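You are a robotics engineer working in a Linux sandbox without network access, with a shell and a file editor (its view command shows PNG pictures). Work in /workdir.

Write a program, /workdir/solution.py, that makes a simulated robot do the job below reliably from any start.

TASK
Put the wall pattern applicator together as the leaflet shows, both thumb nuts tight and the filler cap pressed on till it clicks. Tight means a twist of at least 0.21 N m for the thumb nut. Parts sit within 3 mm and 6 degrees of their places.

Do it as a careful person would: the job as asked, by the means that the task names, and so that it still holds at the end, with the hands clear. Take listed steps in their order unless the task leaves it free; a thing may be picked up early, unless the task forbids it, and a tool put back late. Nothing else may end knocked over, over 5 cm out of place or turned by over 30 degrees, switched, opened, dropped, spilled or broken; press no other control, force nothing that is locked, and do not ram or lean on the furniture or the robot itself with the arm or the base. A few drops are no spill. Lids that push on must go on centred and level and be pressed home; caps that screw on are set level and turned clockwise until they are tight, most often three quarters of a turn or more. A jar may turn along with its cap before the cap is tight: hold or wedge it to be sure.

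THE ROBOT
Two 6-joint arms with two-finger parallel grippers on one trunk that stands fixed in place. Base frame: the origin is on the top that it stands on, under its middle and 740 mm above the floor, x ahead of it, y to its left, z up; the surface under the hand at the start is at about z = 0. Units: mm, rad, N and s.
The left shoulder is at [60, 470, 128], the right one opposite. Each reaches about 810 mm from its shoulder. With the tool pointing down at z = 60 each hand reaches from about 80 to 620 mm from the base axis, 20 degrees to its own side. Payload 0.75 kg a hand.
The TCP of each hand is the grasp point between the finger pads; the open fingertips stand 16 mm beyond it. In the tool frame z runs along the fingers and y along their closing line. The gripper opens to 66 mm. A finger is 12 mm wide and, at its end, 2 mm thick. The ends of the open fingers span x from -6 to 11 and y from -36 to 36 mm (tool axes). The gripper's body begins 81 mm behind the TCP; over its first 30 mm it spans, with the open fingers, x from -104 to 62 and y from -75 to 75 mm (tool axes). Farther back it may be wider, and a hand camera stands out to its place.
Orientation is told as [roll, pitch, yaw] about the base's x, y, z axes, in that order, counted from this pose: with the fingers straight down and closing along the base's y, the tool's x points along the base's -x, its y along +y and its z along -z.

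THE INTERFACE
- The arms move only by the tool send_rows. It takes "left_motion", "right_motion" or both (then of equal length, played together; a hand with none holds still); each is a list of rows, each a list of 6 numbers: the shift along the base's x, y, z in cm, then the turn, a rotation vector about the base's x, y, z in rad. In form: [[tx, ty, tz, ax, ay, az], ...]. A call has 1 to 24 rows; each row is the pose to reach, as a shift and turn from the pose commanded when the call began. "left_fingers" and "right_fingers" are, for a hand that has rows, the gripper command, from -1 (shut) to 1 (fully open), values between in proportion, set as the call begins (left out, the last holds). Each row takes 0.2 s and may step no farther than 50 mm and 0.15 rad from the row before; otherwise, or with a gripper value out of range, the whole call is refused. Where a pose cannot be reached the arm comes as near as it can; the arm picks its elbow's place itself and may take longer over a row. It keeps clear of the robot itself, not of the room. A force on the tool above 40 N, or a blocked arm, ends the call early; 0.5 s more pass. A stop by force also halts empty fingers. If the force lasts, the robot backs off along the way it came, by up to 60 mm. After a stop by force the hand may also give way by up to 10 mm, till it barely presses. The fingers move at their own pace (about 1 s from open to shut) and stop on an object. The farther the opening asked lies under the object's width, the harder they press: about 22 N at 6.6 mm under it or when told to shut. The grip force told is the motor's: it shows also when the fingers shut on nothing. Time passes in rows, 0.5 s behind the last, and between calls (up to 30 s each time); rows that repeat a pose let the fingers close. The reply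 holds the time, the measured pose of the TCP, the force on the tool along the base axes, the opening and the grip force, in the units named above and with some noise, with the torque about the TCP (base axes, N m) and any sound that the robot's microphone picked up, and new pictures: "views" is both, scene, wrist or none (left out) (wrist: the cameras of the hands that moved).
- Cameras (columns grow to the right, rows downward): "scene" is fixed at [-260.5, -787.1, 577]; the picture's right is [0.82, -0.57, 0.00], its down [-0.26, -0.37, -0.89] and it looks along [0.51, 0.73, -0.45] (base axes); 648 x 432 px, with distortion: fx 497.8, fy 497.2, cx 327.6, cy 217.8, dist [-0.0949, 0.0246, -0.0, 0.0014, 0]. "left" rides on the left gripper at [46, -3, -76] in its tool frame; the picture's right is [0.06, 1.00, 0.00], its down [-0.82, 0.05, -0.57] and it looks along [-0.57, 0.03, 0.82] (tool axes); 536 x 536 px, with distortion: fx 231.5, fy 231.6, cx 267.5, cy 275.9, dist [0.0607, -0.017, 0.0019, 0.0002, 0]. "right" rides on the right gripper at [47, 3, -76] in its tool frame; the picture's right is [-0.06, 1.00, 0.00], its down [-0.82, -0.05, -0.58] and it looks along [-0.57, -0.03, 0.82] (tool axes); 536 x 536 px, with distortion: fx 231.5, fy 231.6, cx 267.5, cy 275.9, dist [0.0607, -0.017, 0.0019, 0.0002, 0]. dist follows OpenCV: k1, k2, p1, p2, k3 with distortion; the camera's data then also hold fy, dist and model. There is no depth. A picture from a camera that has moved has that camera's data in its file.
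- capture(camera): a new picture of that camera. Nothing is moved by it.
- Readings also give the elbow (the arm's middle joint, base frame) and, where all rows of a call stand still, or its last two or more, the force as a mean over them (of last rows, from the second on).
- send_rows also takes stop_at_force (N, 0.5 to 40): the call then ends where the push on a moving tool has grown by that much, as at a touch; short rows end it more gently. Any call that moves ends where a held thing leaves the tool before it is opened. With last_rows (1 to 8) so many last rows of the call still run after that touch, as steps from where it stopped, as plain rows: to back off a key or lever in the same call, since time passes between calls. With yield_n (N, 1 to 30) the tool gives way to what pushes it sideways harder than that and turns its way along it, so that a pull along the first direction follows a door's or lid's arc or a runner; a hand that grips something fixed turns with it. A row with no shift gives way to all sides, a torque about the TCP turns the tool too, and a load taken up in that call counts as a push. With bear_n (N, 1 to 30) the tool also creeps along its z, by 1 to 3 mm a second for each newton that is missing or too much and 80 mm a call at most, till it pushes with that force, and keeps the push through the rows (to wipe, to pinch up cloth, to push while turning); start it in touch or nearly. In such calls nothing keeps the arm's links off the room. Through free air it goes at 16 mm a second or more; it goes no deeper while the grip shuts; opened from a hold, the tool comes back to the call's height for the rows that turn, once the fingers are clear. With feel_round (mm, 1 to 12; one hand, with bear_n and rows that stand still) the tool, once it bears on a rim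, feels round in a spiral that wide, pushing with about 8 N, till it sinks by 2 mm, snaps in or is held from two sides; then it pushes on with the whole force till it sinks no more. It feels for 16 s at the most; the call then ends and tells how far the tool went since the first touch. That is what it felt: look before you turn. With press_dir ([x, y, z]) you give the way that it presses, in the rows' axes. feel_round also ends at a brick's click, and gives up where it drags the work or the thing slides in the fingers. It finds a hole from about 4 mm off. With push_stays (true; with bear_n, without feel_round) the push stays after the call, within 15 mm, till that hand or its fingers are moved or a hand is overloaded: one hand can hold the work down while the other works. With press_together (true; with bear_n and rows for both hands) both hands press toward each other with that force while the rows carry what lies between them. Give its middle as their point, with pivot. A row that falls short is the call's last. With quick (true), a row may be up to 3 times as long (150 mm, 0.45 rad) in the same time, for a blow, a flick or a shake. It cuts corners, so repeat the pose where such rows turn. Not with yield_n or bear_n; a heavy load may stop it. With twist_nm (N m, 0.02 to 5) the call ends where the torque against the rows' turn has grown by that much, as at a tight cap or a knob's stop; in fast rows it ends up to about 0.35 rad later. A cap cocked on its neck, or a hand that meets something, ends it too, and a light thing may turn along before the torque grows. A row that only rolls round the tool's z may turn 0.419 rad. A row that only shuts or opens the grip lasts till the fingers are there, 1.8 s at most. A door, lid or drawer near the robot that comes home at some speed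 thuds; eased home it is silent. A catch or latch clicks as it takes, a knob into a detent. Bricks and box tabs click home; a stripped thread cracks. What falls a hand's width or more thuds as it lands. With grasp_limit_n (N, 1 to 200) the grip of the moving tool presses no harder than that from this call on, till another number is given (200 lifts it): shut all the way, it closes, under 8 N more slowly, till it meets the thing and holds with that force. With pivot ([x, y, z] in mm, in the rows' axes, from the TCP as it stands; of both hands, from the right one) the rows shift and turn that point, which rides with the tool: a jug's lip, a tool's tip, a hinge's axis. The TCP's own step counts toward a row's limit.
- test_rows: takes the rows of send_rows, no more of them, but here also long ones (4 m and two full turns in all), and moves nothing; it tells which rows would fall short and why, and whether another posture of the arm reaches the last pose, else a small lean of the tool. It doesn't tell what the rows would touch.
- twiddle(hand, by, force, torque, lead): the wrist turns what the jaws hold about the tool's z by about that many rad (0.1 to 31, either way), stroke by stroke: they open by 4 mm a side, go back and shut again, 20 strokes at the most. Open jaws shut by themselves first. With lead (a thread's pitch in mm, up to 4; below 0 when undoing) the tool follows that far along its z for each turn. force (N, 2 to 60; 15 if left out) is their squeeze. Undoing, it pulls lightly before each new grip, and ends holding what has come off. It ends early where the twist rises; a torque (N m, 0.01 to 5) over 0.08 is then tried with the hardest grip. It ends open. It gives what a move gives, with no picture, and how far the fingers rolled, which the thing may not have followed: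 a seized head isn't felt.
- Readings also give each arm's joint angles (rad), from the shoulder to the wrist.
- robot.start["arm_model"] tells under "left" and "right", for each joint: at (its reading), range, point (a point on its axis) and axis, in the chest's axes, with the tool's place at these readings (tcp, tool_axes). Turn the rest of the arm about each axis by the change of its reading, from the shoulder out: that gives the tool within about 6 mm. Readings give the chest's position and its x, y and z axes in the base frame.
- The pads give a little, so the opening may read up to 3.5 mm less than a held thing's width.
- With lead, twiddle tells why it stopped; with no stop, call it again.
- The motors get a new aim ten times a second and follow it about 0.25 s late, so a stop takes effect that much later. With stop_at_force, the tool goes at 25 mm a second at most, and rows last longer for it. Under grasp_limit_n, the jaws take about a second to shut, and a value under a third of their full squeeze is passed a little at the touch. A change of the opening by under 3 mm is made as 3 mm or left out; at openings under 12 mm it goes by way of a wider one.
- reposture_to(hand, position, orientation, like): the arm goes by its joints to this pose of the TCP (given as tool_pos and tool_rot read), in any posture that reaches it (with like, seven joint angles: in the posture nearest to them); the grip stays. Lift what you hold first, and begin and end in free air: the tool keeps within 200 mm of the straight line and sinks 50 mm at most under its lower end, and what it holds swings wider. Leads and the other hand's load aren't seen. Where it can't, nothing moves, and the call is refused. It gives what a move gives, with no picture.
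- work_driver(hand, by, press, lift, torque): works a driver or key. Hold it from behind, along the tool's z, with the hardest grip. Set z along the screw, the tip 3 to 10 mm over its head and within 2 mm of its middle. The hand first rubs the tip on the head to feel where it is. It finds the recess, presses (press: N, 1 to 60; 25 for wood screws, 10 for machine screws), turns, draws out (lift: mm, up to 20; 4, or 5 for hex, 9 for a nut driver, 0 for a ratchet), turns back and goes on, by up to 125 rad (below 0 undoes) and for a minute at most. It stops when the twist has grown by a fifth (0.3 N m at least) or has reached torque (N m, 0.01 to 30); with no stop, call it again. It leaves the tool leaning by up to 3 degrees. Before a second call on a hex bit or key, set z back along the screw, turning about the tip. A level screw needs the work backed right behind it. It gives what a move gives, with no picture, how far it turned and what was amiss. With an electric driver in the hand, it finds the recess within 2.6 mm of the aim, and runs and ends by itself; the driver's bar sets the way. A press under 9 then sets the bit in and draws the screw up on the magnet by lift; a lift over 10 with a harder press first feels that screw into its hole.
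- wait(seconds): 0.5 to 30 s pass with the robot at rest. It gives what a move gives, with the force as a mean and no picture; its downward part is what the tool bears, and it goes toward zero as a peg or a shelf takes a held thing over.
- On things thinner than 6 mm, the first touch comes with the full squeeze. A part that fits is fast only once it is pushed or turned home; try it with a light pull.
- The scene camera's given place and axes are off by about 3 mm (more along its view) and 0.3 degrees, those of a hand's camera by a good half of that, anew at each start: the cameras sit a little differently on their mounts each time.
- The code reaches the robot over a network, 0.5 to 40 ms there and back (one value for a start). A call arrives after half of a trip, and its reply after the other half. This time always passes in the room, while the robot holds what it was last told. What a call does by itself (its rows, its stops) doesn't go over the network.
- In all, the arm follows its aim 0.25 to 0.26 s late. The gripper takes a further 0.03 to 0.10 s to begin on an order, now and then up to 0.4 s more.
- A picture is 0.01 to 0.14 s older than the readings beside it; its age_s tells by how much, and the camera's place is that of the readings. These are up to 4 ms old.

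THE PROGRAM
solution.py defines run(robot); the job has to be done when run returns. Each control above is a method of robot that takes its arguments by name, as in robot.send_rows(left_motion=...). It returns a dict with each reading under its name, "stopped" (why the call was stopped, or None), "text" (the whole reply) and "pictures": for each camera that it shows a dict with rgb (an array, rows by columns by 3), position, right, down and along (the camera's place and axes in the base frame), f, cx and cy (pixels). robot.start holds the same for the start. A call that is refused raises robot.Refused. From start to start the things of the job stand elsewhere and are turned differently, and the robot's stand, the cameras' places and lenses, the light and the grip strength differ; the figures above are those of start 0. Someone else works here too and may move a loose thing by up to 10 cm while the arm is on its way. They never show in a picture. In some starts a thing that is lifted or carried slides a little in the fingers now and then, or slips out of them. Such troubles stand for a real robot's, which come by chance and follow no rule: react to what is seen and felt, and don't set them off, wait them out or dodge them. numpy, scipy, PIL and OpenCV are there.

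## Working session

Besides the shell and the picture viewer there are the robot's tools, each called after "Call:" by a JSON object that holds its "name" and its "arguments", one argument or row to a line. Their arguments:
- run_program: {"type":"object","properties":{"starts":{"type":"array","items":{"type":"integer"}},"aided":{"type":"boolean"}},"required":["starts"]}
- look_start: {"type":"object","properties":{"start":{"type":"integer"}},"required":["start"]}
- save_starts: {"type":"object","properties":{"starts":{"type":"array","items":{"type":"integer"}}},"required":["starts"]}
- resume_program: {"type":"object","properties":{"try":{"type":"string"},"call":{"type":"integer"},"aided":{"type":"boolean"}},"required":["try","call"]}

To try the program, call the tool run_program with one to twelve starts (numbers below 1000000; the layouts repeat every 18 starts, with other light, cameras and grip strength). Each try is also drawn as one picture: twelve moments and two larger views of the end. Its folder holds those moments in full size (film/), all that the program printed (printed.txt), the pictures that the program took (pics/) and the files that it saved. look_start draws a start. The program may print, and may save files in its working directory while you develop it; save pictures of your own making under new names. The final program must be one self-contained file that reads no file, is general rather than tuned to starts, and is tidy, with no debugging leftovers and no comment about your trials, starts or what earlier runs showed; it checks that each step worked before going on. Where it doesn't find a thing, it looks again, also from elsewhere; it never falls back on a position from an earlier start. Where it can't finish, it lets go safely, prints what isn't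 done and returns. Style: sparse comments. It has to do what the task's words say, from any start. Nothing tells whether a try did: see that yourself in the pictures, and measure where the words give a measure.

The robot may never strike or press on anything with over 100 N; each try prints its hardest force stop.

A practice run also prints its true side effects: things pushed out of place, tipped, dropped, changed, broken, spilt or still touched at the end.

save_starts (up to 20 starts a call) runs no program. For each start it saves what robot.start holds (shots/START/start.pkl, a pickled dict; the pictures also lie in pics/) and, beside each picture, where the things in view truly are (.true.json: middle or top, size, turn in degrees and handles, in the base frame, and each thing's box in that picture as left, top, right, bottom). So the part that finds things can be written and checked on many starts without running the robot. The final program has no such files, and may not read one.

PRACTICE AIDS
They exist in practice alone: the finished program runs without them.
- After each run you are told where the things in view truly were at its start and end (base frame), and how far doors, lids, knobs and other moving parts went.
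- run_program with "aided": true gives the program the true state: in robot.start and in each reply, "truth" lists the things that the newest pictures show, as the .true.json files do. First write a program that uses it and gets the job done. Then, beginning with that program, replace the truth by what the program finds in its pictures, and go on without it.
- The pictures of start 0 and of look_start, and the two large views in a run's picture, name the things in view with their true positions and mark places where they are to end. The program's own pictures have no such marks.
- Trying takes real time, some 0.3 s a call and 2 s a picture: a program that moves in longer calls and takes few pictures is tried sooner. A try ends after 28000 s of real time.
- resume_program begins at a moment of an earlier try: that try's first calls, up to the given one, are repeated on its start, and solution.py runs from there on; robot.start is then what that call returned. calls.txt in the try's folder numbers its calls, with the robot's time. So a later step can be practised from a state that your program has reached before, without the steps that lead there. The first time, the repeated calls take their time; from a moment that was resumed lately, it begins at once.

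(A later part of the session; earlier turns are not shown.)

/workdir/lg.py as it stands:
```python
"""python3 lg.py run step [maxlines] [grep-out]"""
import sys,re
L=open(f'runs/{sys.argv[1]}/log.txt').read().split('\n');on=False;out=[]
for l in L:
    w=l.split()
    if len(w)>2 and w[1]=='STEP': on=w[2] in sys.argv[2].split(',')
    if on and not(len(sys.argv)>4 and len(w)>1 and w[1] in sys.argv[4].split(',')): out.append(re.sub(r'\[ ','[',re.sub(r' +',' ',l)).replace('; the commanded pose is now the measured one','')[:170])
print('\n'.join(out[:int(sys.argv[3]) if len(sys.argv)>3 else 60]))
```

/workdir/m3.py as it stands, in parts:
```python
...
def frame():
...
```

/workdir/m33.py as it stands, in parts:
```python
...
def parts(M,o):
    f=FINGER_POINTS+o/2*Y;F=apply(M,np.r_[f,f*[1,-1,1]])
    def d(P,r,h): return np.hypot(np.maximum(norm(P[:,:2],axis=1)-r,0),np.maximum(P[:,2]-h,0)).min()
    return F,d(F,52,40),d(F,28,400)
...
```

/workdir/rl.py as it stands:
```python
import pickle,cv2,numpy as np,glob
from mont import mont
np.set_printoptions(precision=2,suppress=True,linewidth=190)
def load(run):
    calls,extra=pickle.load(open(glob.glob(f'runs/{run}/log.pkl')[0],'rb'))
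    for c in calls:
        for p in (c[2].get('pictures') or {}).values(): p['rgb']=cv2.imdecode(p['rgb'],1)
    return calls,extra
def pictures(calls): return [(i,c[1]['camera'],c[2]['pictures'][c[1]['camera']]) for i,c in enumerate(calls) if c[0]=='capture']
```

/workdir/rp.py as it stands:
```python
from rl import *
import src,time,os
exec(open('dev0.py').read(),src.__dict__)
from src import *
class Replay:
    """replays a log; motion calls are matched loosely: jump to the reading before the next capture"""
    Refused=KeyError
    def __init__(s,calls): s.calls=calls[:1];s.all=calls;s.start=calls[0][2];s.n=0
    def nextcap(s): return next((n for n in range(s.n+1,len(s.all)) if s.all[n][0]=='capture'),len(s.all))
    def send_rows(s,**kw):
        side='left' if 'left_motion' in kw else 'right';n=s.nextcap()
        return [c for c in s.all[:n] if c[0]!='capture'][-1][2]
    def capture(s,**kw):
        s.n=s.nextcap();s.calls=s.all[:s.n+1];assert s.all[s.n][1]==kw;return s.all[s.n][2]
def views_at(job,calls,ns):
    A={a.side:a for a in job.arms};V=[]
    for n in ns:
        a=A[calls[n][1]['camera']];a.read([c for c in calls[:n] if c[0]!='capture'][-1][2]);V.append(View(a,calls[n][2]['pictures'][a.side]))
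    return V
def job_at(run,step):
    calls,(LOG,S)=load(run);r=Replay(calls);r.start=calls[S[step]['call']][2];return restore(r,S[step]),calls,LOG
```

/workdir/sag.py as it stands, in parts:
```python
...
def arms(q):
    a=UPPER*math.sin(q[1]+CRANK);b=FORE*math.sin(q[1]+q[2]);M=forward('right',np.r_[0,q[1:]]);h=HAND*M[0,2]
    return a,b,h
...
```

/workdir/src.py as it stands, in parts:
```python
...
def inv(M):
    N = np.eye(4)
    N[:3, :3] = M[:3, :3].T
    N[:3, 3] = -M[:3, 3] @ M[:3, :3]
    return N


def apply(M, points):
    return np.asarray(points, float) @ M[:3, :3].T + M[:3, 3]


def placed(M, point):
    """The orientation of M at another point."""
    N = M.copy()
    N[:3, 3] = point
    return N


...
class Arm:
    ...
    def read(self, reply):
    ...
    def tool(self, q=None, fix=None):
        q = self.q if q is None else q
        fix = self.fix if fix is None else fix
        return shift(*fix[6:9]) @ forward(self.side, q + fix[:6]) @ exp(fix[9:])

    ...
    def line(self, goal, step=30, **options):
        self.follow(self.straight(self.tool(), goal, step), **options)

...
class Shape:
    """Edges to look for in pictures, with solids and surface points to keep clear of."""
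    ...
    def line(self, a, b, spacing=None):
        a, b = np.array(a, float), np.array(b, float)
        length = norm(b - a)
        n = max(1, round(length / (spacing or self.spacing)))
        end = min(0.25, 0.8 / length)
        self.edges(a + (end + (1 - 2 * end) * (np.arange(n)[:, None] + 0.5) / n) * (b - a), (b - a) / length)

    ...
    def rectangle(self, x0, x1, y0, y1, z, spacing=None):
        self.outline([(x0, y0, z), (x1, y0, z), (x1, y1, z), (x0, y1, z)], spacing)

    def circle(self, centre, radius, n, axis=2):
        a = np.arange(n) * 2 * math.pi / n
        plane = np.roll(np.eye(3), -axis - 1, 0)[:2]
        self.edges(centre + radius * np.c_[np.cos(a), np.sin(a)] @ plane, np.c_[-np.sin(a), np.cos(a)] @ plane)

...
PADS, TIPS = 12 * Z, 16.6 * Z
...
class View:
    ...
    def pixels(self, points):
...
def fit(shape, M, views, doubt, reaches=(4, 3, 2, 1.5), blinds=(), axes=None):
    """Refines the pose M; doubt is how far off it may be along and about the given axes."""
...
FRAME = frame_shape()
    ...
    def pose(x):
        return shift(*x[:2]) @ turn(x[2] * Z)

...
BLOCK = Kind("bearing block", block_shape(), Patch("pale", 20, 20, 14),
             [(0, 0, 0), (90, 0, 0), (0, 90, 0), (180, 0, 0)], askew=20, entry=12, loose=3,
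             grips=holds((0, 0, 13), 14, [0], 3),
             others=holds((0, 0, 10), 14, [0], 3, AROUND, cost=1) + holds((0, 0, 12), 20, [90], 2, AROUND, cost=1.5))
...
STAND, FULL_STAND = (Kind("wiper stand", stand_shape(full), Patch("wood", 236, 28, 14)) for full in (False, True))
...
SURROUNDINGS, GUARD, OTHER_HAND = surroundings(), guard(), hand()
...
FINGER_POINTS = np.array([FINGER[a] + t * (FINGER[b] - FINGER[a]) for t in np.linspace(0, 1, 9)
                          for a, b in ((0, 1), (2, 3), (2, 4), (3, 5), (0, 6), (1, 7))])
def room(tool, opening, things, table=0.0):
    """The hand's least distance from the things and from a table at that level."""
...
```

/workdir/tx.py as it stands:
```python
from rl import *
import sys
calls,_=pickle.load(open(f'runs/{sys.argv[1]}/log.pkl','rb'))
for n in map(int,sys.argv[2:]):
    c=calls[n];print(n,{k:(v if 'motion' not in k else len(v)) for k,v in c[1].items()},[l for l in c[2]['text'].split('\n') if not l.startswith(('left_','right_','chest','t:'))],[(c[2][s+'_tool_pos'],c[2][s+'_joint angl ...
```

Call:
{"name": "run_program", "arguments": {
  "starts": [244,245,246,247,248,249,250,251,252,253],
  "aided": true
}}

```text
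start 244: the program ran to its end; ended at 1377 s after 720 calls; force stops 0; side effects: none; picture: runs/031_start244/film.png
truly, at the start (base frame, mm): bearing block middle [105.0, -278.0, 13.0], turned 50.0 degrees; bearing block middle [163.0, 30.0, 13.0], turned -74.0 degrees; bearing block middle [351.0, -174.0, 13.0], turned 80.0 degrees; bearing block middle [329.0, -122.0, 13.0], turned -37.0 degrees; bearing block middle [245.0, -267.0, 13.0], turned -179.0 degrees; bearing block middle [272.0, -188.0, 13.0], turned -38.0 degrees; pattern roller middle [350.0, 375.0, 40.0], turned -90.0 degrees; sponge roller middle [440.0, 375.0, 40.0], turned -90.0 degrees; scoop roller middle [260.0, 375.0, 40.0], turned -90.0 degrees; keeper bar middle [389.0, -383.0, 5.0], turned 164.0 degrees; keeper bar middle [159.0, -128.0, 5.0], turned -40.0 degrees; paint wiper middle [461.0, -210.0, 28.0], turned -90.0 degrees; thumb nut middle [275.0, -99.0, 8.0], turned -136.0 degrees; thumb nut middle [628.0, -205.0, 8.0], turned 89.0 degrees; filler cap middle [170.0, -259.0, 8.0], turned 0.0 degrees; applicator frame middle [387.0, 80.0, 48.0], turned -90.0 degrees
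truly, at the end (base frame, mm): bearing block middle [366.0, -27.0, 57.0], turned -90.0 degrees; pattern roller middle [263.0, 81.0, 61.0], turned -90.0 degrees; sponge roller middle [314.0, 80.0, 61.0], turned -90.0 degrees; scoop roller middle [366.0, 79.0, 61.0], turned -90.0 degrees; keeper bar middle [314.0, -27.0, 75.0], turned 90.0 degrees; keeper bar middle [314.0, 186.0, 75.0], turned 90.0 degrees; paint wiper middle [401.0, 80.0, 63.0], turned -90.0 degrees; thumb nut middle [289.0, 187.0, 88.0], turned -159.0 degrees; concealed hinge middle [283.0, -587.0, 26.0], turned -90.0 degrees; concealed hinge middle [283.0, -493.0, 26.0], turned -90.0 degrees; hinge damper middle [400.0, -540.0, 11.0], turned -90.0 degrees; hinge damper middle [400.0, -600.0, 11.0], turned -90.0 degrees; arm cover middle [465.0, -540.0, 7.0], turned -90.0 degrees; arm cover middle [465.0, -600.0, 7.0], turned -90.0 degrees; spice cupboard door middle [400.0, -860.0, 18.0], turned -90.0 degrees

start 245: the program ran to its end; ended at 1479 s after 748 calls; force stops 0; side effects: none; picture: runs/031_start245/film.png
truly, at the start (base frame, mm): bearing block middle [66.0, -117.0, 13.0], turned 105.0 degrees; bearing block middle [567.0, -101.0, 13.0], turned -112.0 degrees; bearing block middle [100.0, -294.0, 13.0], turned -92.0 degrees; bearing block middle [477.0, -85.0, 13.0], turned -16.0 degrees; bearing block middle [71.0, -238.0, 13.0], turned -75.0 degrees; bearing block middle [293.0, -146.0, 13.0], turned 11.0 degrees; pattern roller middle [301.0, 425.0, 40.0], turned -90.0 degrees; sponge roller middle [391.0, 425.0, 40.0], turned -90.0 degrees; scoop roller middle [211.0, 425.0, 40.0], turned -90.0 degrees; keeper bar middle [290.0, -230.0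, 11.0], turned -53.0 degrees; keeper bar middle [266.0, -342.0, 5.0], turned -100.0 degrees; paint wiper middle [411.0, -160.0, 28.0], turned -90.0 degrees; thumb nut middle [194.0, -74.0, 8.0], turned -141.0 degrees; thumb nut middle [332.0, -31.0, 8.0], turned -133.0 degrees; filler cap middle [263.0, -87.0, 8.0], turned -73.0 degrees; applicator frame middle [337.0, 130.0, 48.0], turned -90.0 degrees
truly, at the end (base frame, mm): bearing block middle [214.0, 237.0, 57.0], turned 90.0 degrees; bearing block middle [318.0, 23.0, 57.0], turned 90.0 degrees; bearing block middle [214.0, 23.0, 57.0], turned -90.0 degrees; bearing block middle [265.0, 23.0, 57.0], turned -90.0 degrees; pattern roller middle [214.0, 130.0, 61.0], turned -90.0 degrees; sponge roller middle [266.0, 130.0, 61.0], turned -90.0 degrees; scoop roller middle [318.0, 130.0, 61.0], turned -90.0 degrees; keeper bar middle [265.0, 237.0, 75.0], turned 90.0 degrees; keeper bar middle [265.0, 23.0, 75.0], turned -88.0 degrees; paint wiper middle [352.0, 131.0, 63.0], turned -90.0 degrees; thumb nut middle [240.0, 24.0, 88.0], turned 109.0 degrees; thumb nut middle [240.0, 238.0, 88.0], turned -170.0 degrees; filler cap middle [386.0, 81.0, 64.0], turned -23.0 degrees; concealed hinge middle [232.0, -537.0, 26.0], turned -90.0 degrees; concealed hinge middle [232.0, -443.0, 26.0], turned -90.0 degrees; hinge damper middle [350.0, -550.0, 11.0], turned -90.0 degrees

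start 246: the program ran to its end; ended at 1386 s after 725 calls; force stops 0; side effects: none; picture: runs/031_start246/film.png
truly, at the start (base frame, mm): bearing block middle [252.0, -97.0, 13.0], turned 17.0 degrees; bearing block middle [298.0, -134.0, 13.0], turned 97.0 degrees; bearing block middle [138.0, 77.0, 13.0], turned 14.0 degrees; bearing block middle [605.0, -171.0, 13.0], turned 177.0 degrees; bearing block middle [84.0, 6.0, 13.0], turned -38.0 degrees; bearing block middle [123.0, -78.0, 13.0], turned -67.0 degrees; pattern roller middle [350.0, 375.0, 40.0], turned -90.0 degrees; sponge roller middle [440.0, 375.0, 40.0], turned -90.0 degrees; scoop roller middle [260.0, 375.0, 40.0], turned -90.0 degrees; keeper bar middle [230.0, -232.0, 5.0], turned 99.0 degrees; keeper bar middle [215.0, -335.0, 10.0], turned -98.0 degrees; paint wiper middle [461.0, -210.0, 28.0], turned -90.0 degrees; thumb nut middle [219.0, -154.0, 8.0], turned -42.0 degrees; thumb nut middle [329.0, -361.0, 8.0], turned -123.0 degrees; filler cap middle [359.0, -127.0, 8.0], turned -159.0 degrees; applicator frame middle [387.0, 80.0, 48.0], turned -90.0 degrees
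truly, at the end (base frame, mm): bearing block middle [315.0, 187.0, 57.0], turned 90.0 degrees; bearing block middle [366.0, -27.0, 57.0], turned 90.0 degrees; bearing block middle [367.0, 187.0, 57.0], turned 90.0 degrees; bearing block middle [263.0, 187.0, 57.0], turned 90.0 degrees; pattern roller middle [262.0, 81.0, 61.0], turned -90.0 degrees; sponge roller middle [314.0, 80.0, 61.0], turned -90.0 degrees; scoop roller middle [366.0, 80.0, 61.0], turned -90.0 degrees; keeper bar middle [315.0, 187.0, 75.0], turned -90.0 degrees; keeper bar middle [314.0, -27.0, 75.0], turned -90.0 degrees; paint wiper middle [402.0, 80.0, 63.0], turned -90.0 degrees; thumb nut middle [289.0, 187.0, 88.0], turned -52.0 degrees; thumb nut middle [288.0, -27.0, 88.0], turned -104.0 degrees; filler cap middle [435.0, 30.0, 64.0], turned 160.0 degrees; concealed hinge middle [283.0, -587.0, 26.0], turned -90.0 degrees; concealed hinge middle [283.0, -493.0, 26.0], turned -90.0 degrees; hinge damper middle [400.0, -540.0, 11.0], turned -90.0 degrees

start 247: the program ran to its end; ended at 1363 s after 730 calls; force stops 0; side effects: none; picture: runs/031_start247/film.png
truly, at the start (base frame, mm): bearing block middle [173.0, 83.0, 13.0], turned 30.0 degrees; bearing block middle [121.0, 85.0, 13.0], turned 72.0 degrees; bearing block middle [522.0, -156.0, 13.0], turned 121.0 degrees; bearing block middle [277.0, -421.0, 13.0], turned -63.0 degrees; bearing block middle [352.0, -395.0, 13.0], turned 37.0 degrees; bearing block middle [170.0, -323.0, 13.0], turned 50.0 degrees; pattern roller middle [350.0, 375.0, 40.0], turned -90.0 degrees; sponge roller middle [440.0, 375.0, 40.0], turned -90.0 degrees; scoop roller middle [260.0, 375.0, 40.0], turned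 -90.0 degrees; keeper bar middle [183.0, -187.0, 5.0], turned -60.0 degrees; keeper bar middle [284.0, -316.0, 5.0], turned 175.0 degrees; paint wiper middle [399.0, -183.0, 5.0], turned 83.0 degrees; thumb nut middle [326.0, -199.0, 8.0], turned 179.0 degrees; thumb nut middle [609.0, -170.0, 8.0], turned -86.0 degrees; filler cap middle [444.0, -378.0, 8.0], turned 49.0 degrees; applicator frame middle [387.0, 80.0, 48.0], turned -90.0 degrees
truly, at the end (base frame, mm): bearing block middle [367.0, 187.0, 57.0], turned 90.0 degrees; bearing block middle [315.0, 188.0, 57.0], turned 90.0 degrees; bearing block middle [263.0, 187.0, 57.0], turned -90.0 degrees; bearing block middle [366.0, -27.0, 57.0], turned -90.0 degrees; pattern roller middle [262.0, 81.0, 61.0], turned -90.0 degrees; sponge roller middle [314.0, 80.0, 61.0], turned -90.0 degrees; scoop roller middle [366.0, 80.0, 61.0], turned -90.0 degrees; keeper bar middle [315.0, 187.0, 75.0], turned 90.0 degrees; keeper bar middle [315.0, -27.0, 75.0], turned 90.0 degrees; paint wiper middle [402.0, 79.0, 63.0], turned 90.0 degrees; thumb nut middle [289.0, 188.0, 88.0], turned -142.0 degrees; thumb nut middle [288.0, -26.0, 88.0], turned -65.0 degrees; filler cap middle [435.0, 30.0, 64.0], turned 92.0 degrees; concealed hinge middle [283.0, -587.0, 26.0], turned -90.0 degrees; concealed hinge middle [283.0, -493.0, 26.0], turned -90.0 degrees; hinge damper middle [400.0, -540.0, 11.0], turned -90.0 degrees

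start 248: the program ran to its end; ended at 1385 s after 728 calls; force stops 0; side effects: none; picture: runs/031_start248/film.png
truly, at the start (base frame, mm): bearing block middle [130.0, -15.0, 13.0], turned 92.0 degrees; bearing block middle [179.0, -215.0, 13.0], turned 106.0 degrees; bearing block middle [182.0, -116.0, 13.0], turned 71.0 degrees; bearing block middle [235.0, -372.0, 13.0], turned -179.0 degrees; bearing block middle [319.0, -158.0, 13.0], turned -175.0 degrees; bearing block middle [196.0, -318.0, 13.0], turned 169.0 degrees; pattern roller middle [351.0, 375.0, 40.0], turned -90.0 degrees; sponge roller middle [441.0, 375.0, 40.0], turned -90.0 degrees; scoop roller middle [261.0, 375.0, 40.0], turned -90.0 degrees; keeper bar middle [373.0, -377.0, 9.0], turned 175.0 degrees; keeper bar middle [607.0, -205.0, 5.0], turned 171.0 degrees; paint wiper middle [461.0, -210.0, 28.0], turned -90.0 degrees; thumb nut middle [285.0, -111.0, 8.0], turned 0.0 degrees; filler cap middle [313.0, -217.0, 8.0], turned -106.0 degrees; applicator frame middle [387.0, 80.0, 48.0], turned -90.0 degrees; concealed hinge middle [282.0, -493.0, 26.0], turned -90.0 degrees
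truly, at the end (base frame, mm): bearing block middle [367.0, 187.0, 57.0], turned 90.0 degrees; bearing block middle [263.0, -27.0, 57.0], turned 90.0 degrees; pattern roller middle [263.0, 81.0, 61.0], turned -90.0 degrees; sponge roller middle [314.0, 81.0, 61.0], turned -90.0 degrees; scoop roller middle [367.0, 79.0, 61.0], turned -90.0 degrees; keeper bar middle [314.0, -27.0, 75.0], turned 90.0 degrees; keeper bar middle [314.0, 187.0, 75.0], turned -90.0 degrees; paint wiper middle [401.0, 79.0, 63.0], turned -90.0 degrees; thumb nut middle [289.0, -27.0, 88.0], turned -16.0 degrees; thumb nut middle [289.0, 187.0, 88.0], turned 51.0 degrees; filler cap middle [435.0, 30.0, 64.0], turned 172.0 degrees; concealed hinge middle [282.0, -587.0, 26.0], turned -90.0 degrees; concealed hinge middle [282.0, -493.0, 26.0], turned -90.0 degrees; hinge damper middle [400.0, -540.0, 11.0], turned -90.0 degrees; hinge damper middle [400.0, -600.0, 11.0], turned -90.0 degrees; arm cover middle [465.0, -540.0, 7.0], turned -90.0 degrees

start 249: the program ran to its end; ended at 1934 s after 1029 calls; force stops 0; side effects: none; picture: runs/031_start249/film.png
truly, at the start (base frame, mm): bearing block middle [554.0, -106.0, 13.0], turned -49.0 degrees; bearing block middle [142.0, 112.0, 13.0], turned 179.0 degrees; bearing block middle [391.0, -207.0, 13.0], turned 109.0 degrees; bearing block middle [378.0, -453.0, 13.0], turned -135.0 degrees; bearing block middle [328.0, -90.0, 13.0], turned -56.0 degrees; bearing block middle [454.0, -68.0, 13.0], turned 44.0 degrees; pattern roller middle [350.0, 375.0, 40.0], turned -90.0 degrees; sponge roller middle [440.0, 375.0, 40.0], turned -90.0 degrees; scoop roller middle [260.0, 375.0, 40.0], turned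 -90.0 degrees; keeper bar middle [381.0, -395.0, 5.0], turned 78.0 degrees; keeper bar middle [143.0, -325.0, 5.0], turned -134.0 degrees; paint wiper middle [461.0, -210.0, 28.0], turned -90.0 degrees; thumb nut middle [105.0, 12.0, 8.0], turned 90.0 degrees; thumb nut middle [260.0, -83.0, 8.0], turned -172.0 degrees; filler cap middle [383.0, -151.0, 8.0], turned -28.0 degrees; applicator frame middle [387.0, 80.0, 48.0], turned -90.0 degrees
truly, at the end (base frame, mm): bearing block middle [554.0, -106.0, 13.0], turned -49.0 degrees; bearing block middle [263.0, -27.0, 57.0], turned 89.0 degrees; bearing block middle [378.0, -453.0, 13.0], turned -135.0 degrees; pattern roller middle [265.0, 81.0, 61.0], turned -91.0 degrees; sponge roller middle [315.0, 79.0, 61.0], turned -90.0 degrees; scoop roller middle [367.0, 80.0, 61.0], turned -90.0 degrees; keeper bar middle [315.0, -27.0, 75.0], turned 90.0 degrees; keeper bar middle [315.0, 187.0, 76.0], turned -89.0 degrees; paint wiper middle [402.0, 80.0, 63.0], turned -90.0 degrees; thumb nut middle [289.0, 187.0, 87.0], turned -9.0 degrees; concealed hinge middle [283.0, -587.0, 26.0], turned -90.0 degrees; concealed hinge middle [283.0, -493.0, 26.0], turned -90.0 degrees; hinge damper middle [400.0, -540.0, 11.0], turned -90.0 degrees; hinge damper middle [400.0, -600.0, 11.0], turned -90.0 degrees; arm cover middle [465.0, -540.0, 7.0], turned -90.0 degrees; arm cover middle [465.0, -600.0, 7.0], turned -90.0 degrees
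FAILED bearing block the fingers do not get down to it
FAILED bearing block it slipped out of the fingers

start 250: the program ran to its end; ended at 1518 s after 768 calls; force stops 0; side effects: none; picture: runs/031_start250/film.png
truly, at the start (base frame, mm): bearing block middle [299.0, 8.0, 13.0], turned 150.0 degrees; bearing block middle [168.0, 60.0, 13.0], turned -117.0 degrees; bearing block middle [157.0, 229.0, 13.0], turned 78.0 degrees; bearing block middle [413.0, 2.0, 13.0], turned -68.0 degrees; bearing block middle [593.0, -30.0, 13.0], turned -84.0 degrees; pattern roller middle [351.0, 475.0, 40.0], turned -90.0 degrees; sponge roller middle [441.0, 475.0, 40.0], turned -90.0 degrees; scoop roller middle [261.0, 475.0, 40.0], turned -90.0 degrees; keeper bar middle [311.0, -165.0, 13.0], turned 94.0 degrees; keeper bar middle [308.0, -237.0, 13.0], turned -87.0 degrees; paint wiper middle [225.0, -301.0, 5.0], turned 180.0 degrees; thumb nut middle [363.0, -82.0, 8.0], turned 166.0 degrees; thumb nut middle [177.0, 6.0, 8.0], turned -46.0 degrees; filler cap middle [681.0, 34.0, 8.0], turned 28.0 degrees; applicator frame middle [387.0, 180.0, 48.0], turned -90.0 degrees; applicator leaflet middle [624.0, 420.0, 133.0], turned -90.0 degrees
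truly, at the end (base frame, mm): bearing block middle [263.0, 286.0, 57.0], turned -90.0 degrees; bearing block middle [314.0, 286.0, 57.0], turned -90.0 degrees; bearing block middle [366.0, 287.0, 57.0], turned 90.0 degrees; bearing block middle [366.0, 72.0, 57.0], turned -90.0 degrees; pattern roller middle [262.0, 179.0, 61.0], turned 90.0 degrees; sponge roller middle [314.0, 180.0, 61.0], turned 90.0 degrees; scoop roller middle [366.0, 179.0, 61.0], turned -90.0 degrees; keeper bar middle [314.0, 287.0, 75.0], turned -90.0 degrees; keeper bar middle [314.0, 72.0, 75.0], turned 90.0 degrees; paint wiper middle [401.0, 180.0, 63.0], turned 90.0 degrees; thumb nut middle [288.0, 73.0, 88.0], turned 94.0 degrees; thumb nut middle [288.0, 287.0, 88.0], turned -32.0 degrees; filler cap middle [434.0, 130.0, 64.0], turned 90.0 degrees; concealed hinge middle [282.0, -487.0, 26.0], turned -90.0 degrees; concealed hinge middle [282.0, -393.0, 26.0], turned -90.0 degrees; hinge damper middle [400.0, -500.0, 11.0], turned -90.0 degrees

start 251: the program ran to its end; ended at 1374 s after 722 calls; force stops 0; side effects: none; picture: runs/031_start251/film.png
truly, at the start (base frame, mm): bearing block middle [184.0, -193.0, 13.0], turned -128.0 degrees; bearing block middle [522.0, -329.0, 13.0], turned -152.0 degrees; bearing block middle [341.0, -231.0, 13.0], turned 67.0 degrees; bearing block middle [551.0, -271.0, 13.0], turned 150.0 degrees; bearing block middle [148.0, -70.0, 13.0], turned 20.0 degrees; bearing block middle [324.0, -492.0, 13.0], turned 148.0 degrees; pattern roller middle [350.0, 275.0, 40.0], turned -90.0 degrees; sponge roller middle [440.0, 275.0, 40.0], turned -90.0 degrees; scoop roller middle [260.0, 275.0, 40.0],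 turned -90.0 degrees; keeper bar middle [110.0, -269.0, 5.0], turned 26.0 degrees; keeper bar middle [280.0, -363.0, 12.0], turned -73.0 degrees; paint wiper middle [461.0, -310.0, 28.0], turned -90.0 degrees; thumb nut middle [604.0, -245.0, 8.0], turned 30.0 degrees; thumb nut middle [618.0, -175.0, 8.0], turned 65.0 degrees; filler cap middle [158.0, -141.0, 8.0], turned 146.0 degrees; applicator frame middle [387.0, -20.0, 48.0], turned -90.0 degrees
truly, at the end (base frame, mm): bearing block middle [314.0, 86.0, 57.0], turned -90.0 degrees; bearing block middle [262.0, 87.0, 57.0], turned -90.0 degrees; bearing block middle [367.0, -128.0, 57.0], turned 90.0 degrees; bearing block middle [367.0, 86.0, 57.0], turned 90.0 degrees; pattern roller middle [262.0, -20.0, 61.0], turned -90.0 degrees; sponge roller middle [314.0, -20.0, 61.0], turned -90.0 degrees; scoop roller middle [367.0, -20.0, 61.0], turned -90.0 degrees; keeper bar middle [315.0, 86.0, 75.0], turned 90.0 degrees; keeper bar middle [314.0, -128.0, 75.0], turned -90.0 degrees; paint wiper middle [400.0, -19.0, 63.0], turned -90.0 degrees; thumb nut middle [289.0, -127.0, 88.0], turned 60.0 degrees; thumb nut middle [288.0, 87.0, 88.0], turned 109.0 degrees; filler cap middle [435.0, -70.0, 64.0], turned 96.0 degrees; concealed hinge middle [283.0, -593.0, 26.0], turned -90.0 degrees; concealed hinge middle [283.0, -687.0, 26.0], turned -90.0 degrees; hinge damper middle [400.0, -640.0, 11.0], turned -90.0 degrees

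start 252: the program ran to its end; ended at 1446 s after 751 calls; force stops 0; side effects: none; picture: runs/031_start252/film.png
truly, at the start (base frame, mm): bearing block middle [219.0, -264.0, 13.0], turned 48.0 degrees; bearing block middle [549.0, -219.0, 13.0], turned -92.0 degrees; bearing block middle [115.0, -191.0, 13.0], turned -117.0 degrees; bearing block middle [62.0, -175.0, 13.0], turned -22.0 degrees; bearing block middle [322.0, -322.0, 13.0], turned -143.0 degrees; bearing block middle [384.0, -97.0, 13.0], turned -116.0 degrees; pattern roller middle [351.0, 375.0, 40.0], turned -90.0 degrees; sponge roller middle [441.0, 375.0, 40.0], turned -90.0 degrees; scoop roller middle [261.0, 375.0, 40.0], turned -90.0 degrees; keeper bar middle [436.0, -403.0, 5.0], turned 70.0 degrees; keeper bar middle [299.0, -157.0, 5.0], turned -165.0 degrees; paint wiper middle [461.0, -210.0, 28.0], turned -90.0 degrees; thumb nut middle [610.0, -180.0, 8.0], turned 58.0 degrees; thumb nut middle [135.0, 62.0, 8.0], turned 88.0 degrees; filler cap middle [584.0, -39.0, 8.0], turned -50.0 degrees; applicator frame middle [387.0, 80.0, 48.0], turned -90.0 degrees
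truly, at the end (base frame, mm): bearing block middle [367.0, -27.0, 57.0], turned -90.0 degrees; pattern roller middle [262.0, 80.0, 61.0], turned -90.0 degrees; sponge roller middle [314.0, 79.0, 61.0], turned -90.0 degrees; scoop roller middle [367.0, 80.0, 61.0], turned -90.0 degrees; keeper bar middle [314.0, -26.0, 75.0], turned 90.0 degrees; keeper bar middle [315.0, 186.0, 75.0], turned -90.0 degrees; paint wiper middle [400.0, 79.0, 63.0], turned -90.0 degrees; thumb nut middle [288.0, -27.0, 88.0], turned 79.0 degrees; thumb nut middle [289.0, 187.0, 88.0], turned 84.0 degrees; filler cap middle [435.0, 30.0, 64.0], turned 3.0 degrees; concealed hinge middle [282.0, -587.0, 26.0], turned -90.0 degrees; concealed hinge middle [282.0, -493.0, 26.0], turned -90.0 degrees; hinge damper middle [400.0, -540.0, 11.0], turned -90.0 degrees; hinge damper middle [400.0, -600.0, 11.0], turned -90.0 degrees; arm cover middle [465.0, -540.0, 7.0], turned -90.0 degrees; arm cover middle [465.0, -600.0, 7.0], turned -90.0 degrees

start 253: the program ran to its end; ended at 1474 s after 756 calls; force stops 0; side effects: none; picture: runs/031_start253/film.png
truly, at the start (base frame, mm): bearing block middle [313.0, -227.0, 13.0], turned -23.0 degrees; bearing block middle [357.0, -192.0, 13.0], turned -46.0 degrees; bearing block middle [397.0, -317.0, 13.0], turned 131.0 degrees; bearing block middle [161.0, -12.0, 13.0], turned -98.0 degrees; bearing block middle [196.0, -126.0, 13.0], turned -136.0 degrees; bearing block middle [414.0, -453.0, 13.0], turned -17.0 degrees; pattern roller middle [351.0, 325.0, 40.0], turned -90.0 degrees; sponge roller middle [441.0, 325.0, 40.0], turned -90.0 degrees; scoop roller middle [261.0, 325.0, 40.0], turned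 -90.0 degrees; keeper bar middle [136.0, -228.0, 5.0], turned 97.0 degrees; keeper bar middle [205.0, -403.0, 5.0], turned -110.0 degrees; paint wiper middle [563.0, -281.0, 5.0], turned -135.0 degrees; thumb nut middle [181.0, -322.0, 8.0], turned -124.0 degrees; thumb nut middle [519.0, -135.0, 8.0], turned 17.0 degrees; filler cap middle [151.0, -76.0, 8.0], turned -43.0 degrees; applicator frame middle [387.0, 30.0, 48.0], turned -90.0 degrees
truly, at the end (base frame, mm): bearing block middle [263.0, -77.0, 57.0], turned -90.0 degrees; pattern roller middle [263.0, 31.0, 61.0], turned -90.0 degrees; sponge roller middle [315.0, 30.0, 61.0], turned -90.0 degrees; scoop roller middle [367.0, 30.0, 61.0], turned 90.0 degrees; keeper bar middle [315.0, 138.0, 75.0], turned -90.0 degrees; keeper bar middle [316.0, -77.0, 75.0], turned -89.0 degrees; paint wiper middle [401.0, 30.0, 63.0], turned -90.0 degrees; thumb nut middle [289.0, -77.0, 88.0], turned 143.0 degrees; thumb nut middle [289.0, 137.0, 88.0], turned 63.0 degrees; concealed hinge middle [282.0, -543.0, 26.0], turned -90.0 degrees; concealed hinge middle [282.0, -637.0, 26.0], turned -90.0 degrees; hinge damper middle [400.0, -590.0, 11.0], turned -90.0 degrees; hinge damper middle [400.0, -650.0, 11.0], turned -90.0 degrees; arm cover middle [465.0, -590.0, 7.0], turned -90.0 degrees; arm cover middle [465.0, -650.0, 7.0], turned -90.0 degrees
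```

```bash
cd /workdir; for r in runs/031_*; do echo $r; grep -E "TROUBLE|CRASH|FAILED" $r/log.txt | cut -c1-110; done
```

```text
runs/031_start244
runs/031_start245
214 TROUBLE bearing block it is not where it was
runs/031_start246
runs/031_start247
466 TROUBLE keeper bar the fingers do not get down to it
runs/031_start248
runs/031_start249
76 TROUBLE bearing block it is not where it was
176 TROUBLE bearing block the fingers do not get down to it
195 TROUBLE bearing block the fingers do not get down to it
215 TROUBLE bearing block the fingers do not get down to it
232 TROUBLE bearing block the fingers do not get down to it
249 TROUBLE bearing block the fingers do not get down to it
280 TROUBLE bearing block the fingers do not get down to it
308 TROUBLE bearing block the fingers do not get down to it
324 TROUBLE bearing block the fingers do not get down to it
324 FAILED bearing block the fingers do not get down to it
342 TROUBLE bearing block the fingers do not get down to it
360 TROUBLE bearing block the fingers do not get down to it
377 TROUBLE bearing block the fingers do not get down to it
394 TROUBLE bearing block the fingers do not get down to it
410 TROUBLE bearing block the fingers do not get down to it
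427 TROUBLE bearing block the fingers do not get down to it
475 TROUBLE bearing block it slipped out of the fingers
499 TROUBLE bearing block it slipped out of the fingers
499 FAILED bearing block it slipped out of the fingers
runs/031_start250
runs/031_start251
runs/031_start252
runs/031_start253
```

```bash
cd /workdir && python3 lg.py 031_start249 2,3,4,5 200 entered,aligned,frame,load,sunk,more,slide?,put,pick,seen | cut -c1-140 | sed -n '1,32p;72,110p'; python3 lg.py 031_start247 10,11 20 aligned,frame,load,sunk,more,slide?,put,seen | cut -c1-140
```

```text
160 STEP 2 bearing block t 318.30
160 plan bearing block False right [-0.17 -0. -0.99] 1.27 [140. 60. 0.] [0. 0. 1.]
166 last [0.84 0.88] [0.21 -0.17 0.59] [459.42 -67.81 0.16] bearing block [454.0, -68.0, 13.0] yaw 44.0 tilt 0
166 plan bearing block False right [-0.01 -0. -1. ] 0.80 [140. 60. 0.] [0. 0. 1.]
176 down 5.98 15.42
176 TROUBLE bearing block the fingers do not get down to it
179 plan bearing block False right [-0.18 -0. -0.98] 0.97 [140. 60. 0.] [0. 0. 1.]
183 last [0.85 0.92] [-0.06 -0. 0.11] [459.34 -67.69 1.06] bearing block [454.0, -68.0, 13.0] yaw 44.0 tilt 0
183 plan bearing block False right [-0.2 -0.01 -0.98] 0.78 [140. 60. 0.] [0. 0. 1.]
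195 down 9.33 15.45
195 TROUBLE bearing block the fingers do not get down to it
198 plan bearing block False right [0.03 0.01 -1. ] 1.07 [140. 60. 0.] [0. 0. 1.]
203 last [0.79 0.76] [-0.09 0.11 0.25] [458.98 -67.53 1.04] bearing block [454.0, -68.0, 13.0] yaw 44.0 tilt 0
203 plan bearing block False right [0.17 0. -0.99] 0.87 [140. -40. 0.] [0. 0. 1.]
215 down 10.08 15.90
215 TROUBLE bearing block the fingers do not get down to it
218 plan bearing block False right [-0.01 0. -1. ] 0.87 [140. 60. 0.] [0. 0. 1.]
222 last [0.79 0.8 ] [-0.09 0.17 0.48] [459.38 -67.75 0.18] bearing block [454.0, -68.0, 13.0] yaw 44.0 tilt 0
222 plan bearing block False right [-0.02 -0. -1. ] 0.70 [140. 60. 0.] [0. 0. 1.]
232 down 11.50 18.09
232 TROUBLE bearing block the fingers do not get down to it
235 plan bearing block False right [0.33 -0. -0.94] 1.41 [140. -40. 0.] [0. 0. 1.]
239 last [0.81 0.93] [-0.02 -0.08 0.12] [459.23 -67.87 1.45] bearing block [454.0, -68.0, 13.0] yaw 44.0 tilt 0
239 plan bearing block False right [0.32 -0. -0.95] 1.02 [140. -40. 0.] [0. 0. 1.]
249 down 8.50 16.40
249 TROUBLE bearing block the fingers do not get down to it
252 plan bearing block False right [0.48 -0. -0.88] 1.86 [180. -40. 0.] [0. 0. 1.]
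256 last [0.78 0.77] [-0.26 -0.03 0.14] [460.91 -68.39 1.96] bearing block [454.0, -68.0, 13.0] yaw 44.0 tilt 0
256 plan bearing block False right [-0.44 -0.02 -0.9 ] 2.07 [140. 140. 0.] [0. 0. 1.]
261 last [0.75 0.87] [0.31 -0.34 0.47] [459.32 -68.32 0.18] bearing block [454.0, -68.0, 13.0] yaw 44.0 tilt 0
261 plan bearing block False right [-0.17 -0. -0.99] 1.34 [140. 60. 0.] [0. 0. 1.]
266 last [0.78 0.78] [-0.11 0.07 0.18] [459.86 -67.83 0.52] bearing block [454.0, -68.0, 13.0] yaw 44.0 tilt 0
394 TROUBLE bearing block the fingers do not get down to it
397 plan bearing block True right [-0.02 0. -1. ] 0.15 [372.98 -26.47 44. ] [0. 0. 1.]
401 last [0.81 0.83] [-0.19 0.2 0.36] [458.97 -68.24 0.67] bearing block [454.0, -68.0, 13.0] yaw 43.0 tilt 0
401 plan bearing block True right [-0.02 -0. -1. ] 0.15 [372.98 -26.47 44. ] [0. 0. 1.]
410 down 11.10 19.20
410 TROUBLE bearing block the fingers do not get down to it
413 plan bearing block False right [0.32 -0. -0.95] 1.36 [140. -40. 0.] [0. 0. 1.]
417 last [0.82 0.89] [0.03 -0.08 0.52] [459.19 -68.3 0.04] bearing block [454.0, -68.0, 13.0] yaw 43.0 tilt 0
417 plan bearing block False right [0.32 -0. -0.95] 1.01 [140. -40. 0.] [0. 0. 1.]
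427 down 9.64 16.40
427 TROUBLE bearing block the fingers do not get down to it
430 plan bearing block False right [-0.32 0. -0.95] 1.61 [140. 60. 0.] [0. 0. 1.]
435 last [0.84 0.86] [0.02 -0.1 0.12] [458.72 -67.36 0.27] bearing block [454.0, -68.0, 13.0] yaw 43.0 tilt 0
435 plan bearing block False right [-0.21 -0.01 -0.98] 0.85 [220. -120. 0.] [0. 0. 1.]
446 down -0.64 4.21
447 gripped 13.20 22.10 [4.2 0.66 2.56 -0. -0. 0. ] [-3.5 -2.5 2.3]
462 plan bearing block True right [-0. 0. -1.] 0.15 [372.98 -26.47 44. ] [0. 0. 1.]
466 last [0.88 0.84] [0.09 0.06 0.17] [221.04 -118.96 1.55] bearing block [216.0, -119.0, 13.0] yaw -30.0 tilt 0
466 plan bearing block True right [-0.01 -0. -1. ] 0.15 [372.98 -26.47 44. ] [0. 0. 1.]
472 down -0.40 1.50
473 gripped 13.50 21.70 [-0.11 -0.35 0.71 0. -0. 0. ] [0.3 -0.5 5.3]
475 TROUBLE bearing block it slipped out of the fingers
484 found bearing block 0.93 [101.4 -205.03 6.99] [0. 1. -0.] bearing block [98.0, -205.0, 7.0] yaw -153.0 tilt 90
484 plan bearing block False right [0.68 0. -0.73] 4.89 [140. -40. 0.] [0. 0. 1.]
488 last [0.82 0.65] [-0.03 0.07 0.06] [114.68 -197.55 11.29] bearing block [98.0, -205.0, 7.0] yaw -153.0 tilt 90
488 plan bearing block False right [0.68 0.06 -0.73] 4.96 [180. -80. 0.] [0. 0. 1.]
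496 down 0.39 1.84
497 gripped 19.50 21.80 [0.16 -0.3 -0.43 0. -0. -0. ] [-0.8 -0.1 3.4]
499 TROUBLE bearing block it slipped out of the fingers
499 FAILED bearing block it slipped out of the fingers
501 STEP 4 bearing block t 904.10
509 found bearing block 0.88 [74.18 -257.82 7.02] [0. 1. 0.] bearing block [68.0, -259.0, 7.0] yaw 146.0 tilt 90
509 plan bearing block False right [0. -0. -1.] 2.18 [180. 53. 7.] [0. 1. 0.]
513 last [0.72 0.75] [-0.02 0.05 0.19] [62.94 -251.06 7.75] bearing block [68.0, -259.0, 7.0] yaw 146.0 tilt 90
513 plan bearing block False right [0. -0. -1.] 1.71 [180. 53. 7.] [0. 1. 0.]
520 down -0.13 1.40
521 gripped 19.20 22.20 [-0.93 -0.45 0.65 -0. 0. -0.01] [-0.9 0.6 5.5]
533 plan bearing block False left [0.59 -0. -0.81] 5.64 [180. 80. 0.] [0. 0. 1.]
540 last [0.72 0.78] [-0.06 0.05 -0.05] [178.95 51.41 8.95] bearing block [174.0, 39.0, 7.0] yaw 90.0 tilt 90
399 STEP 10 keeper bar t 726.60
399 plan keeper bar False right [-0. 0. -1.] 0.56 [140. 40. 0.] [0. 0. 1.]
405 pick keeper bar score 0.87/394 [-1.71 -0.93 0.86 -6.63 0.45 0.2 ]
405 last [0.96 0.95] [-0.2 -0.1 -0.38] [179.22 -187.67 0.88] keeper bar [183.0, -187.0, 5.0] yaw -60.0 tilt 0
405 plan keeper bar False right [0.01 -0.11 -0.99] 0.25 [140. 40. 0.] [0. 0. 1.]
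411 down 0.89 1.31
412 gripped 19.00 33.00 [-0.19 -0.63 -0.09 0. 0. -0. ] [0.1 0.5 4.3]
423 plan keeper bar True left [-0. 0. -1.] 0.13 [309.92 187.79 70. ] [0. 0. 1.]
430 pick keeper bar score 0.89/394 [0.15 -2.49 -1.25 1.79 -0.5 -0.13]
430 last [0.95 0.97] [0.08 0.04 -0.39] [143.84 38.19 -1.25] keeper bar [147.0, 37.0, 5.0] yaw -1.0 tilt 0
430 plan keeper bar True left [0.01 -0.03 -1. ] 0.13 [309.92 187.79 70. ] [0. 0. 1.]
437 down 0.18 1.20
438 gripped 19.00 32.70 [-0. -0.12 0.12 0. 0. -0.01] [1.1 1. 4.3]
446 entered [-0.12 0.31 15.02 -0.24 -0.25 -0.1 ] [-0.2 0.3 0.3]
455 truth keeper bar [315.0, 186.0, 75.0] yaw 90.0 tilt 0
455 STEP 11 keeper bar t 824.50
455 plan keeper bar True right [0. -0. -1.] 0.16 [311.28 -26.2 70. ] [0. 0. 1.]
461 pick keeper bar score 0.82/394 [0.8 0.12 -0.29 -5.78 0.3 0.16]
461 last [0.95 0.93] [-0.04 0.17 -0.02] [279.45 -316.65 -0.31] keeper bar [284.0, -316.0, 5.0] yaw 175.0 tilt 0
461 plan keeper bar True right [0.01 -0.1 -0.99] 0.16 [311.28 -26.2 70. ] [0. 0. 1.]
```

```bash
cd /workdir && python3 sh.py 031_start249 166 183 222 -c 3 -s 380 -r 160 && python3 tx.py 031_start249 226 228 229 230 231 232 | cut -c1-330
```

```text
226 {'right_motion': 10} ["right joints allow a turn about the tool's z of: [1.396, -4.538]"] [([451.5, -71.1, 47.3], [0.782, 0.86, 0.0, 0.817, 0.037, 1.492, 1.614])]
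228 {'right_motion': 10} ["right joints allow a turn about the tool's z of: [1.396, -4.538]"] [([456.8, -73.2, 39.8], [0.773, 0.866, 0.0, 0.831, 0.037, 1.463, 1.604])]
229 {'right_motion': 3} ["right joints allow a turn about the tool's z of: [1.396, -4.538]"] [([456.9, -73.1, 39.7], [0.773, 0.864, 0.0, 0.833, 0.037, 1.459, 1.604])]
230 {'right_motion': 3} ["right joints allow a turn about the tool's z of: [1.396, -4.538]"] [([456.8, -73.1, 39.6], [0.773, 0.859, 0.0, 0.845, 0.037, 1.449, 1.604])]
231 {'right_motion': 3} ["right joints allow a turn about the tool's z of: [1.396, -4.538]"] [([456.9, -73.1, 39.6], [0.773, 0.857, 0.0, 0.85, 0.037, 1.443, 1.602])]
232 {'right_motion': 3} ["right joints allow a turn about the tool's z of: [1.396, -4.538]"] [([457.0, -73.0, 39.6], [0.773, 0.855, 0.0, 0.852, 0.037, 1.44, 1.6])]
```

View /workdir/v/a.png

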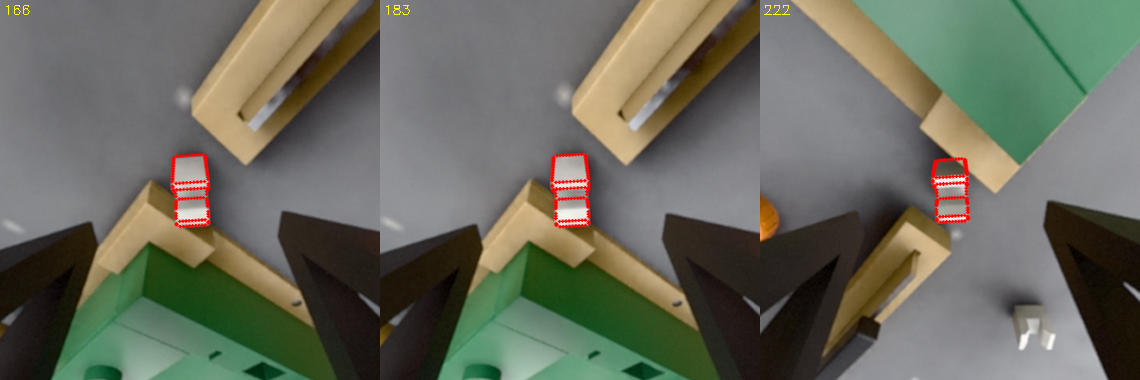

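```bash
cd /workdir && cat > m34.py <<'E'
from rp import *
job,calls,LOG=job_at('031_start249',2);arm=job.arms[1]
print('frame',job.frame[:3,3],math.degrees(math.atan2(job.frame[1,0],job.frame[0,0])),'stand',job.parts[-1].known and (job.parts[-1].middle,job.parts[-1].pose[:3,0]))
for n in 176,195,215,232,249,410,446:
    arm.read(calls[n][2]);T=arm.tool();e=[e for e in LOG if e[1]=='pick' and e[0]<n][-1]
    f=FINGER_POINTS+arm.width/2*Y;P=apply(T,np.r_[f,f*[1,-1,1]])
    Q=apply(inv(job.frame),P);k=np.abs(Q[:,1]).argmin() ; low=Q[Q[:,2]<Q[:,2].min()+8]
    print(n,arm.width,'tipz %.1f'%P[:,2].min(),'jig %.1f frame %.1f stand %.1f block %.1f'%tuple(room(T,arm.width,[t],-99) for t in [(SURROUNDINGS,job.frame),(FRAME,job.frame),(STAND.shape,job.parts[-1].pose),(BLOCK.shape,e[7])]),'tips in block',apply(inv(e[7])@T,TIPS),'low tip in frame',low[np.abs(low[:,1]).argmin()],arm.force)
E
python3 m34.py 2>&1 | tail
```

```text
frame [320.88  80.49   0.  ] 0.050949532000191526 stand (array([ 466.04, -209.14,    9.97]), array([0., 1., 0.]))
176 20.0 tipz 16.5 jig 3.4 frame 4.9 stand 6.3 block 2.1 tips in block [ 0.98 -0.85 16.58] low tip in frame [ 146.38 -135.16   22.17] [-3.3 -3.  15.4]
195 20.0 tipz 18.7 jig 4.7 frame 9.7 stand 7.6 block 1.6 tips in block [ 3.04 -1.22 19.84] low tip in frame [ 144.89 -136.65   21.87] [-2.1 -3.4 15.4]
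215 20.2 tipz 20.7 jig 3.0 frame 9.1 stand 8.9 block 1.7 tips in block [-1.08 -1.35 20.04] low tip in frame [ 144.06 -132.05   27.98] [-2.9 -4.2 15.9]
232 20.0 tipz 21.9 jig 2.5 frame 6.6 stand 10.7 block 1.3 tips in block [-2.18 -1.64 21.98] low tip in frame [ 144.44 -132.02   27.46] [-5.8 -5.2 18.1]
249 20.5 tipz 19.0 jig 3.5 frame 12.6 stand 6.9 block 2.4 tips in block [-1.21 -0.74 18.12] low tip in frame [ 142.79 -134.55   22.51] [-3.3 -5.1 16.4]
410 20.5 tipz 21.9 jig 2.6 frame 6.7 stand 9.7 block 1.6 tips in block [-1.9  -1.61 21.46] low tip in frame [ 144.19 -132.13   27.44] [-4.4 -3.5 19.2]
446 22.0 tipz 8.2 jig 3.4 frame 13.4 stand 0.5 block 2.9 tips in block [-1.86 -0.97 10.02] low tip in frame [ 148.4  -139.37   10.79] [-0.2 -0.9  4.2]
```

```bash
cd /workdir && cat > m35.py <<'E'
from rp import *
job,calls,LOG=job_at('031_start249',2)
ns=[n for n in range(160,446) if calls[n][0]=='capture'];V=views_at(job,calls,ns)
def shape(x,y,z):
    s=Shape(1.5);s.line((x-38,-y,z),(x,-y,z));s.line((x,-y,z),(x,-y+38,z));s.line((x,-y,z-12),(x,-y,z));s.solids=FRAME.solids;return s
R=[]
for v in V:
    F=fit(FRAME,job.frame,[v],[2,2,2,.004,.004,.004],blinds=(),axes=placed(np.eye(4),v.tool[:3,3]))
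    if F.score>.6 and F.count>40: v.pose=job.frame@inv(F.pose)@v.pose;v.tool=job.frame@inv(F.pose)@v.tool;v.eye,v.back=v.pose[:3,3],inv(v.pose);R.append(v)
print(len(R))
for z in 20,24,28,32:
    f=fit(shape(152,130,z),job.frame,R,[3,3,3,1e-4,1e-4,1e-4],(8,6,4,3,2),axes=job.frame);print(z,round(f.score,2),f.count,(inv(job.frame)@f.pose)[:3,3]+[152,-130,z])
E
python3 m35.py 2>&1 | tail
```

```text
33
20 0.81 1728 [ 153.15 -135.2    21.97]
24 0.81 1728 [ 153.15 -135.2    21.97]
28 0.81 1739 [ 153.15 -135.2    21.97]
32 0.29 1664 [ 152.39 -122.67   25.99]
```

```bash
cd /workdir && cat > m35.py <<'E'
from rp import *
job,calls,LOG=job_at('031_start249',2)
ns=[n for n in range(1,700) if calls[n][0]=='capture'];V=views_at(job,calls,ns)
def shape(x,y,z,L=30):
    s=Shape(1.5);sx,sy=np.sign([x,y]);s.line((x-L*sx,y,z),(x,y,z));s.line((x,y,z),(x,y-L*sy,z));s.line((x,y,z-8),(x,y,z));s.solids=FRAME.solids;return s
R=[]
for v in V:
    F=fit(FRAME,job.frame,[v],[3,3,3,.008,.008,.008],(6,4,3,2),blinds=(),axes=placed(np.eye(4),v.tool[:3,3]))
    if F.score>.65 and F.count>60: v.pose=job.frame@inv(F.pose)@v.pose;v.tool=job.frame@inv(F.pose)@v.tool;v.eye,v.back=v.pose[:3,3],inv(v.pose);R.append(v)
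print(len(R))
for c in (153,135,22),(153,-135,22),(-101,135,22),(-101,-135,22),(-105,135,22),(-105,-135,22):
    f=fit(shape(*c),job.frame,R,[3,3,3,1e-4,1e-4,1e-4],(6,4,3,2),axes=job.frame);print(c,round(f.score,2),f.count,(inv(job.frame)@f.pose)[:3,3]+c)
v=R[0];im=v.rgb.copy()
S=Shape(3);S.rectangle(-101,153,-135,135,22);S.rectangle(-101,153,-135,135,0)
ims=[]
for v in R[:40:7]:
    im=v.rgb[...,::-1].copy()
    for p in v.pixels(apply(job.frame,S.points)): cv2.circle(im,tuple(p.round().astype(int)),0,(0,0,255),-1)
    ims.append(im[:430])
cv2.imwrite('v/a.png',np.vstack([np.hstack(ims[:2]),np.hstack(ims[2:4])]))
E
python3 m35.py 2>&1 | tail
```

```text
86
(153, 135, 22) 0.94 566 [153.37 134.98  21.78]
(153, -135, 22) 0.85 1855 [ 153.21 -135.11   21.98]
(-101, 135, 22) 0.91 820 [-101.11  134.87   22.16]
(-101, -135, 22) 0.9 1593 [-101.15 -134.97   21.91]
(-105, 135, 22) 0.88 908 [-101.13  134.86   22.2 ]
(-105, -135, 22) 0.88 1660 [-101.15 -134.97   21.92]
```

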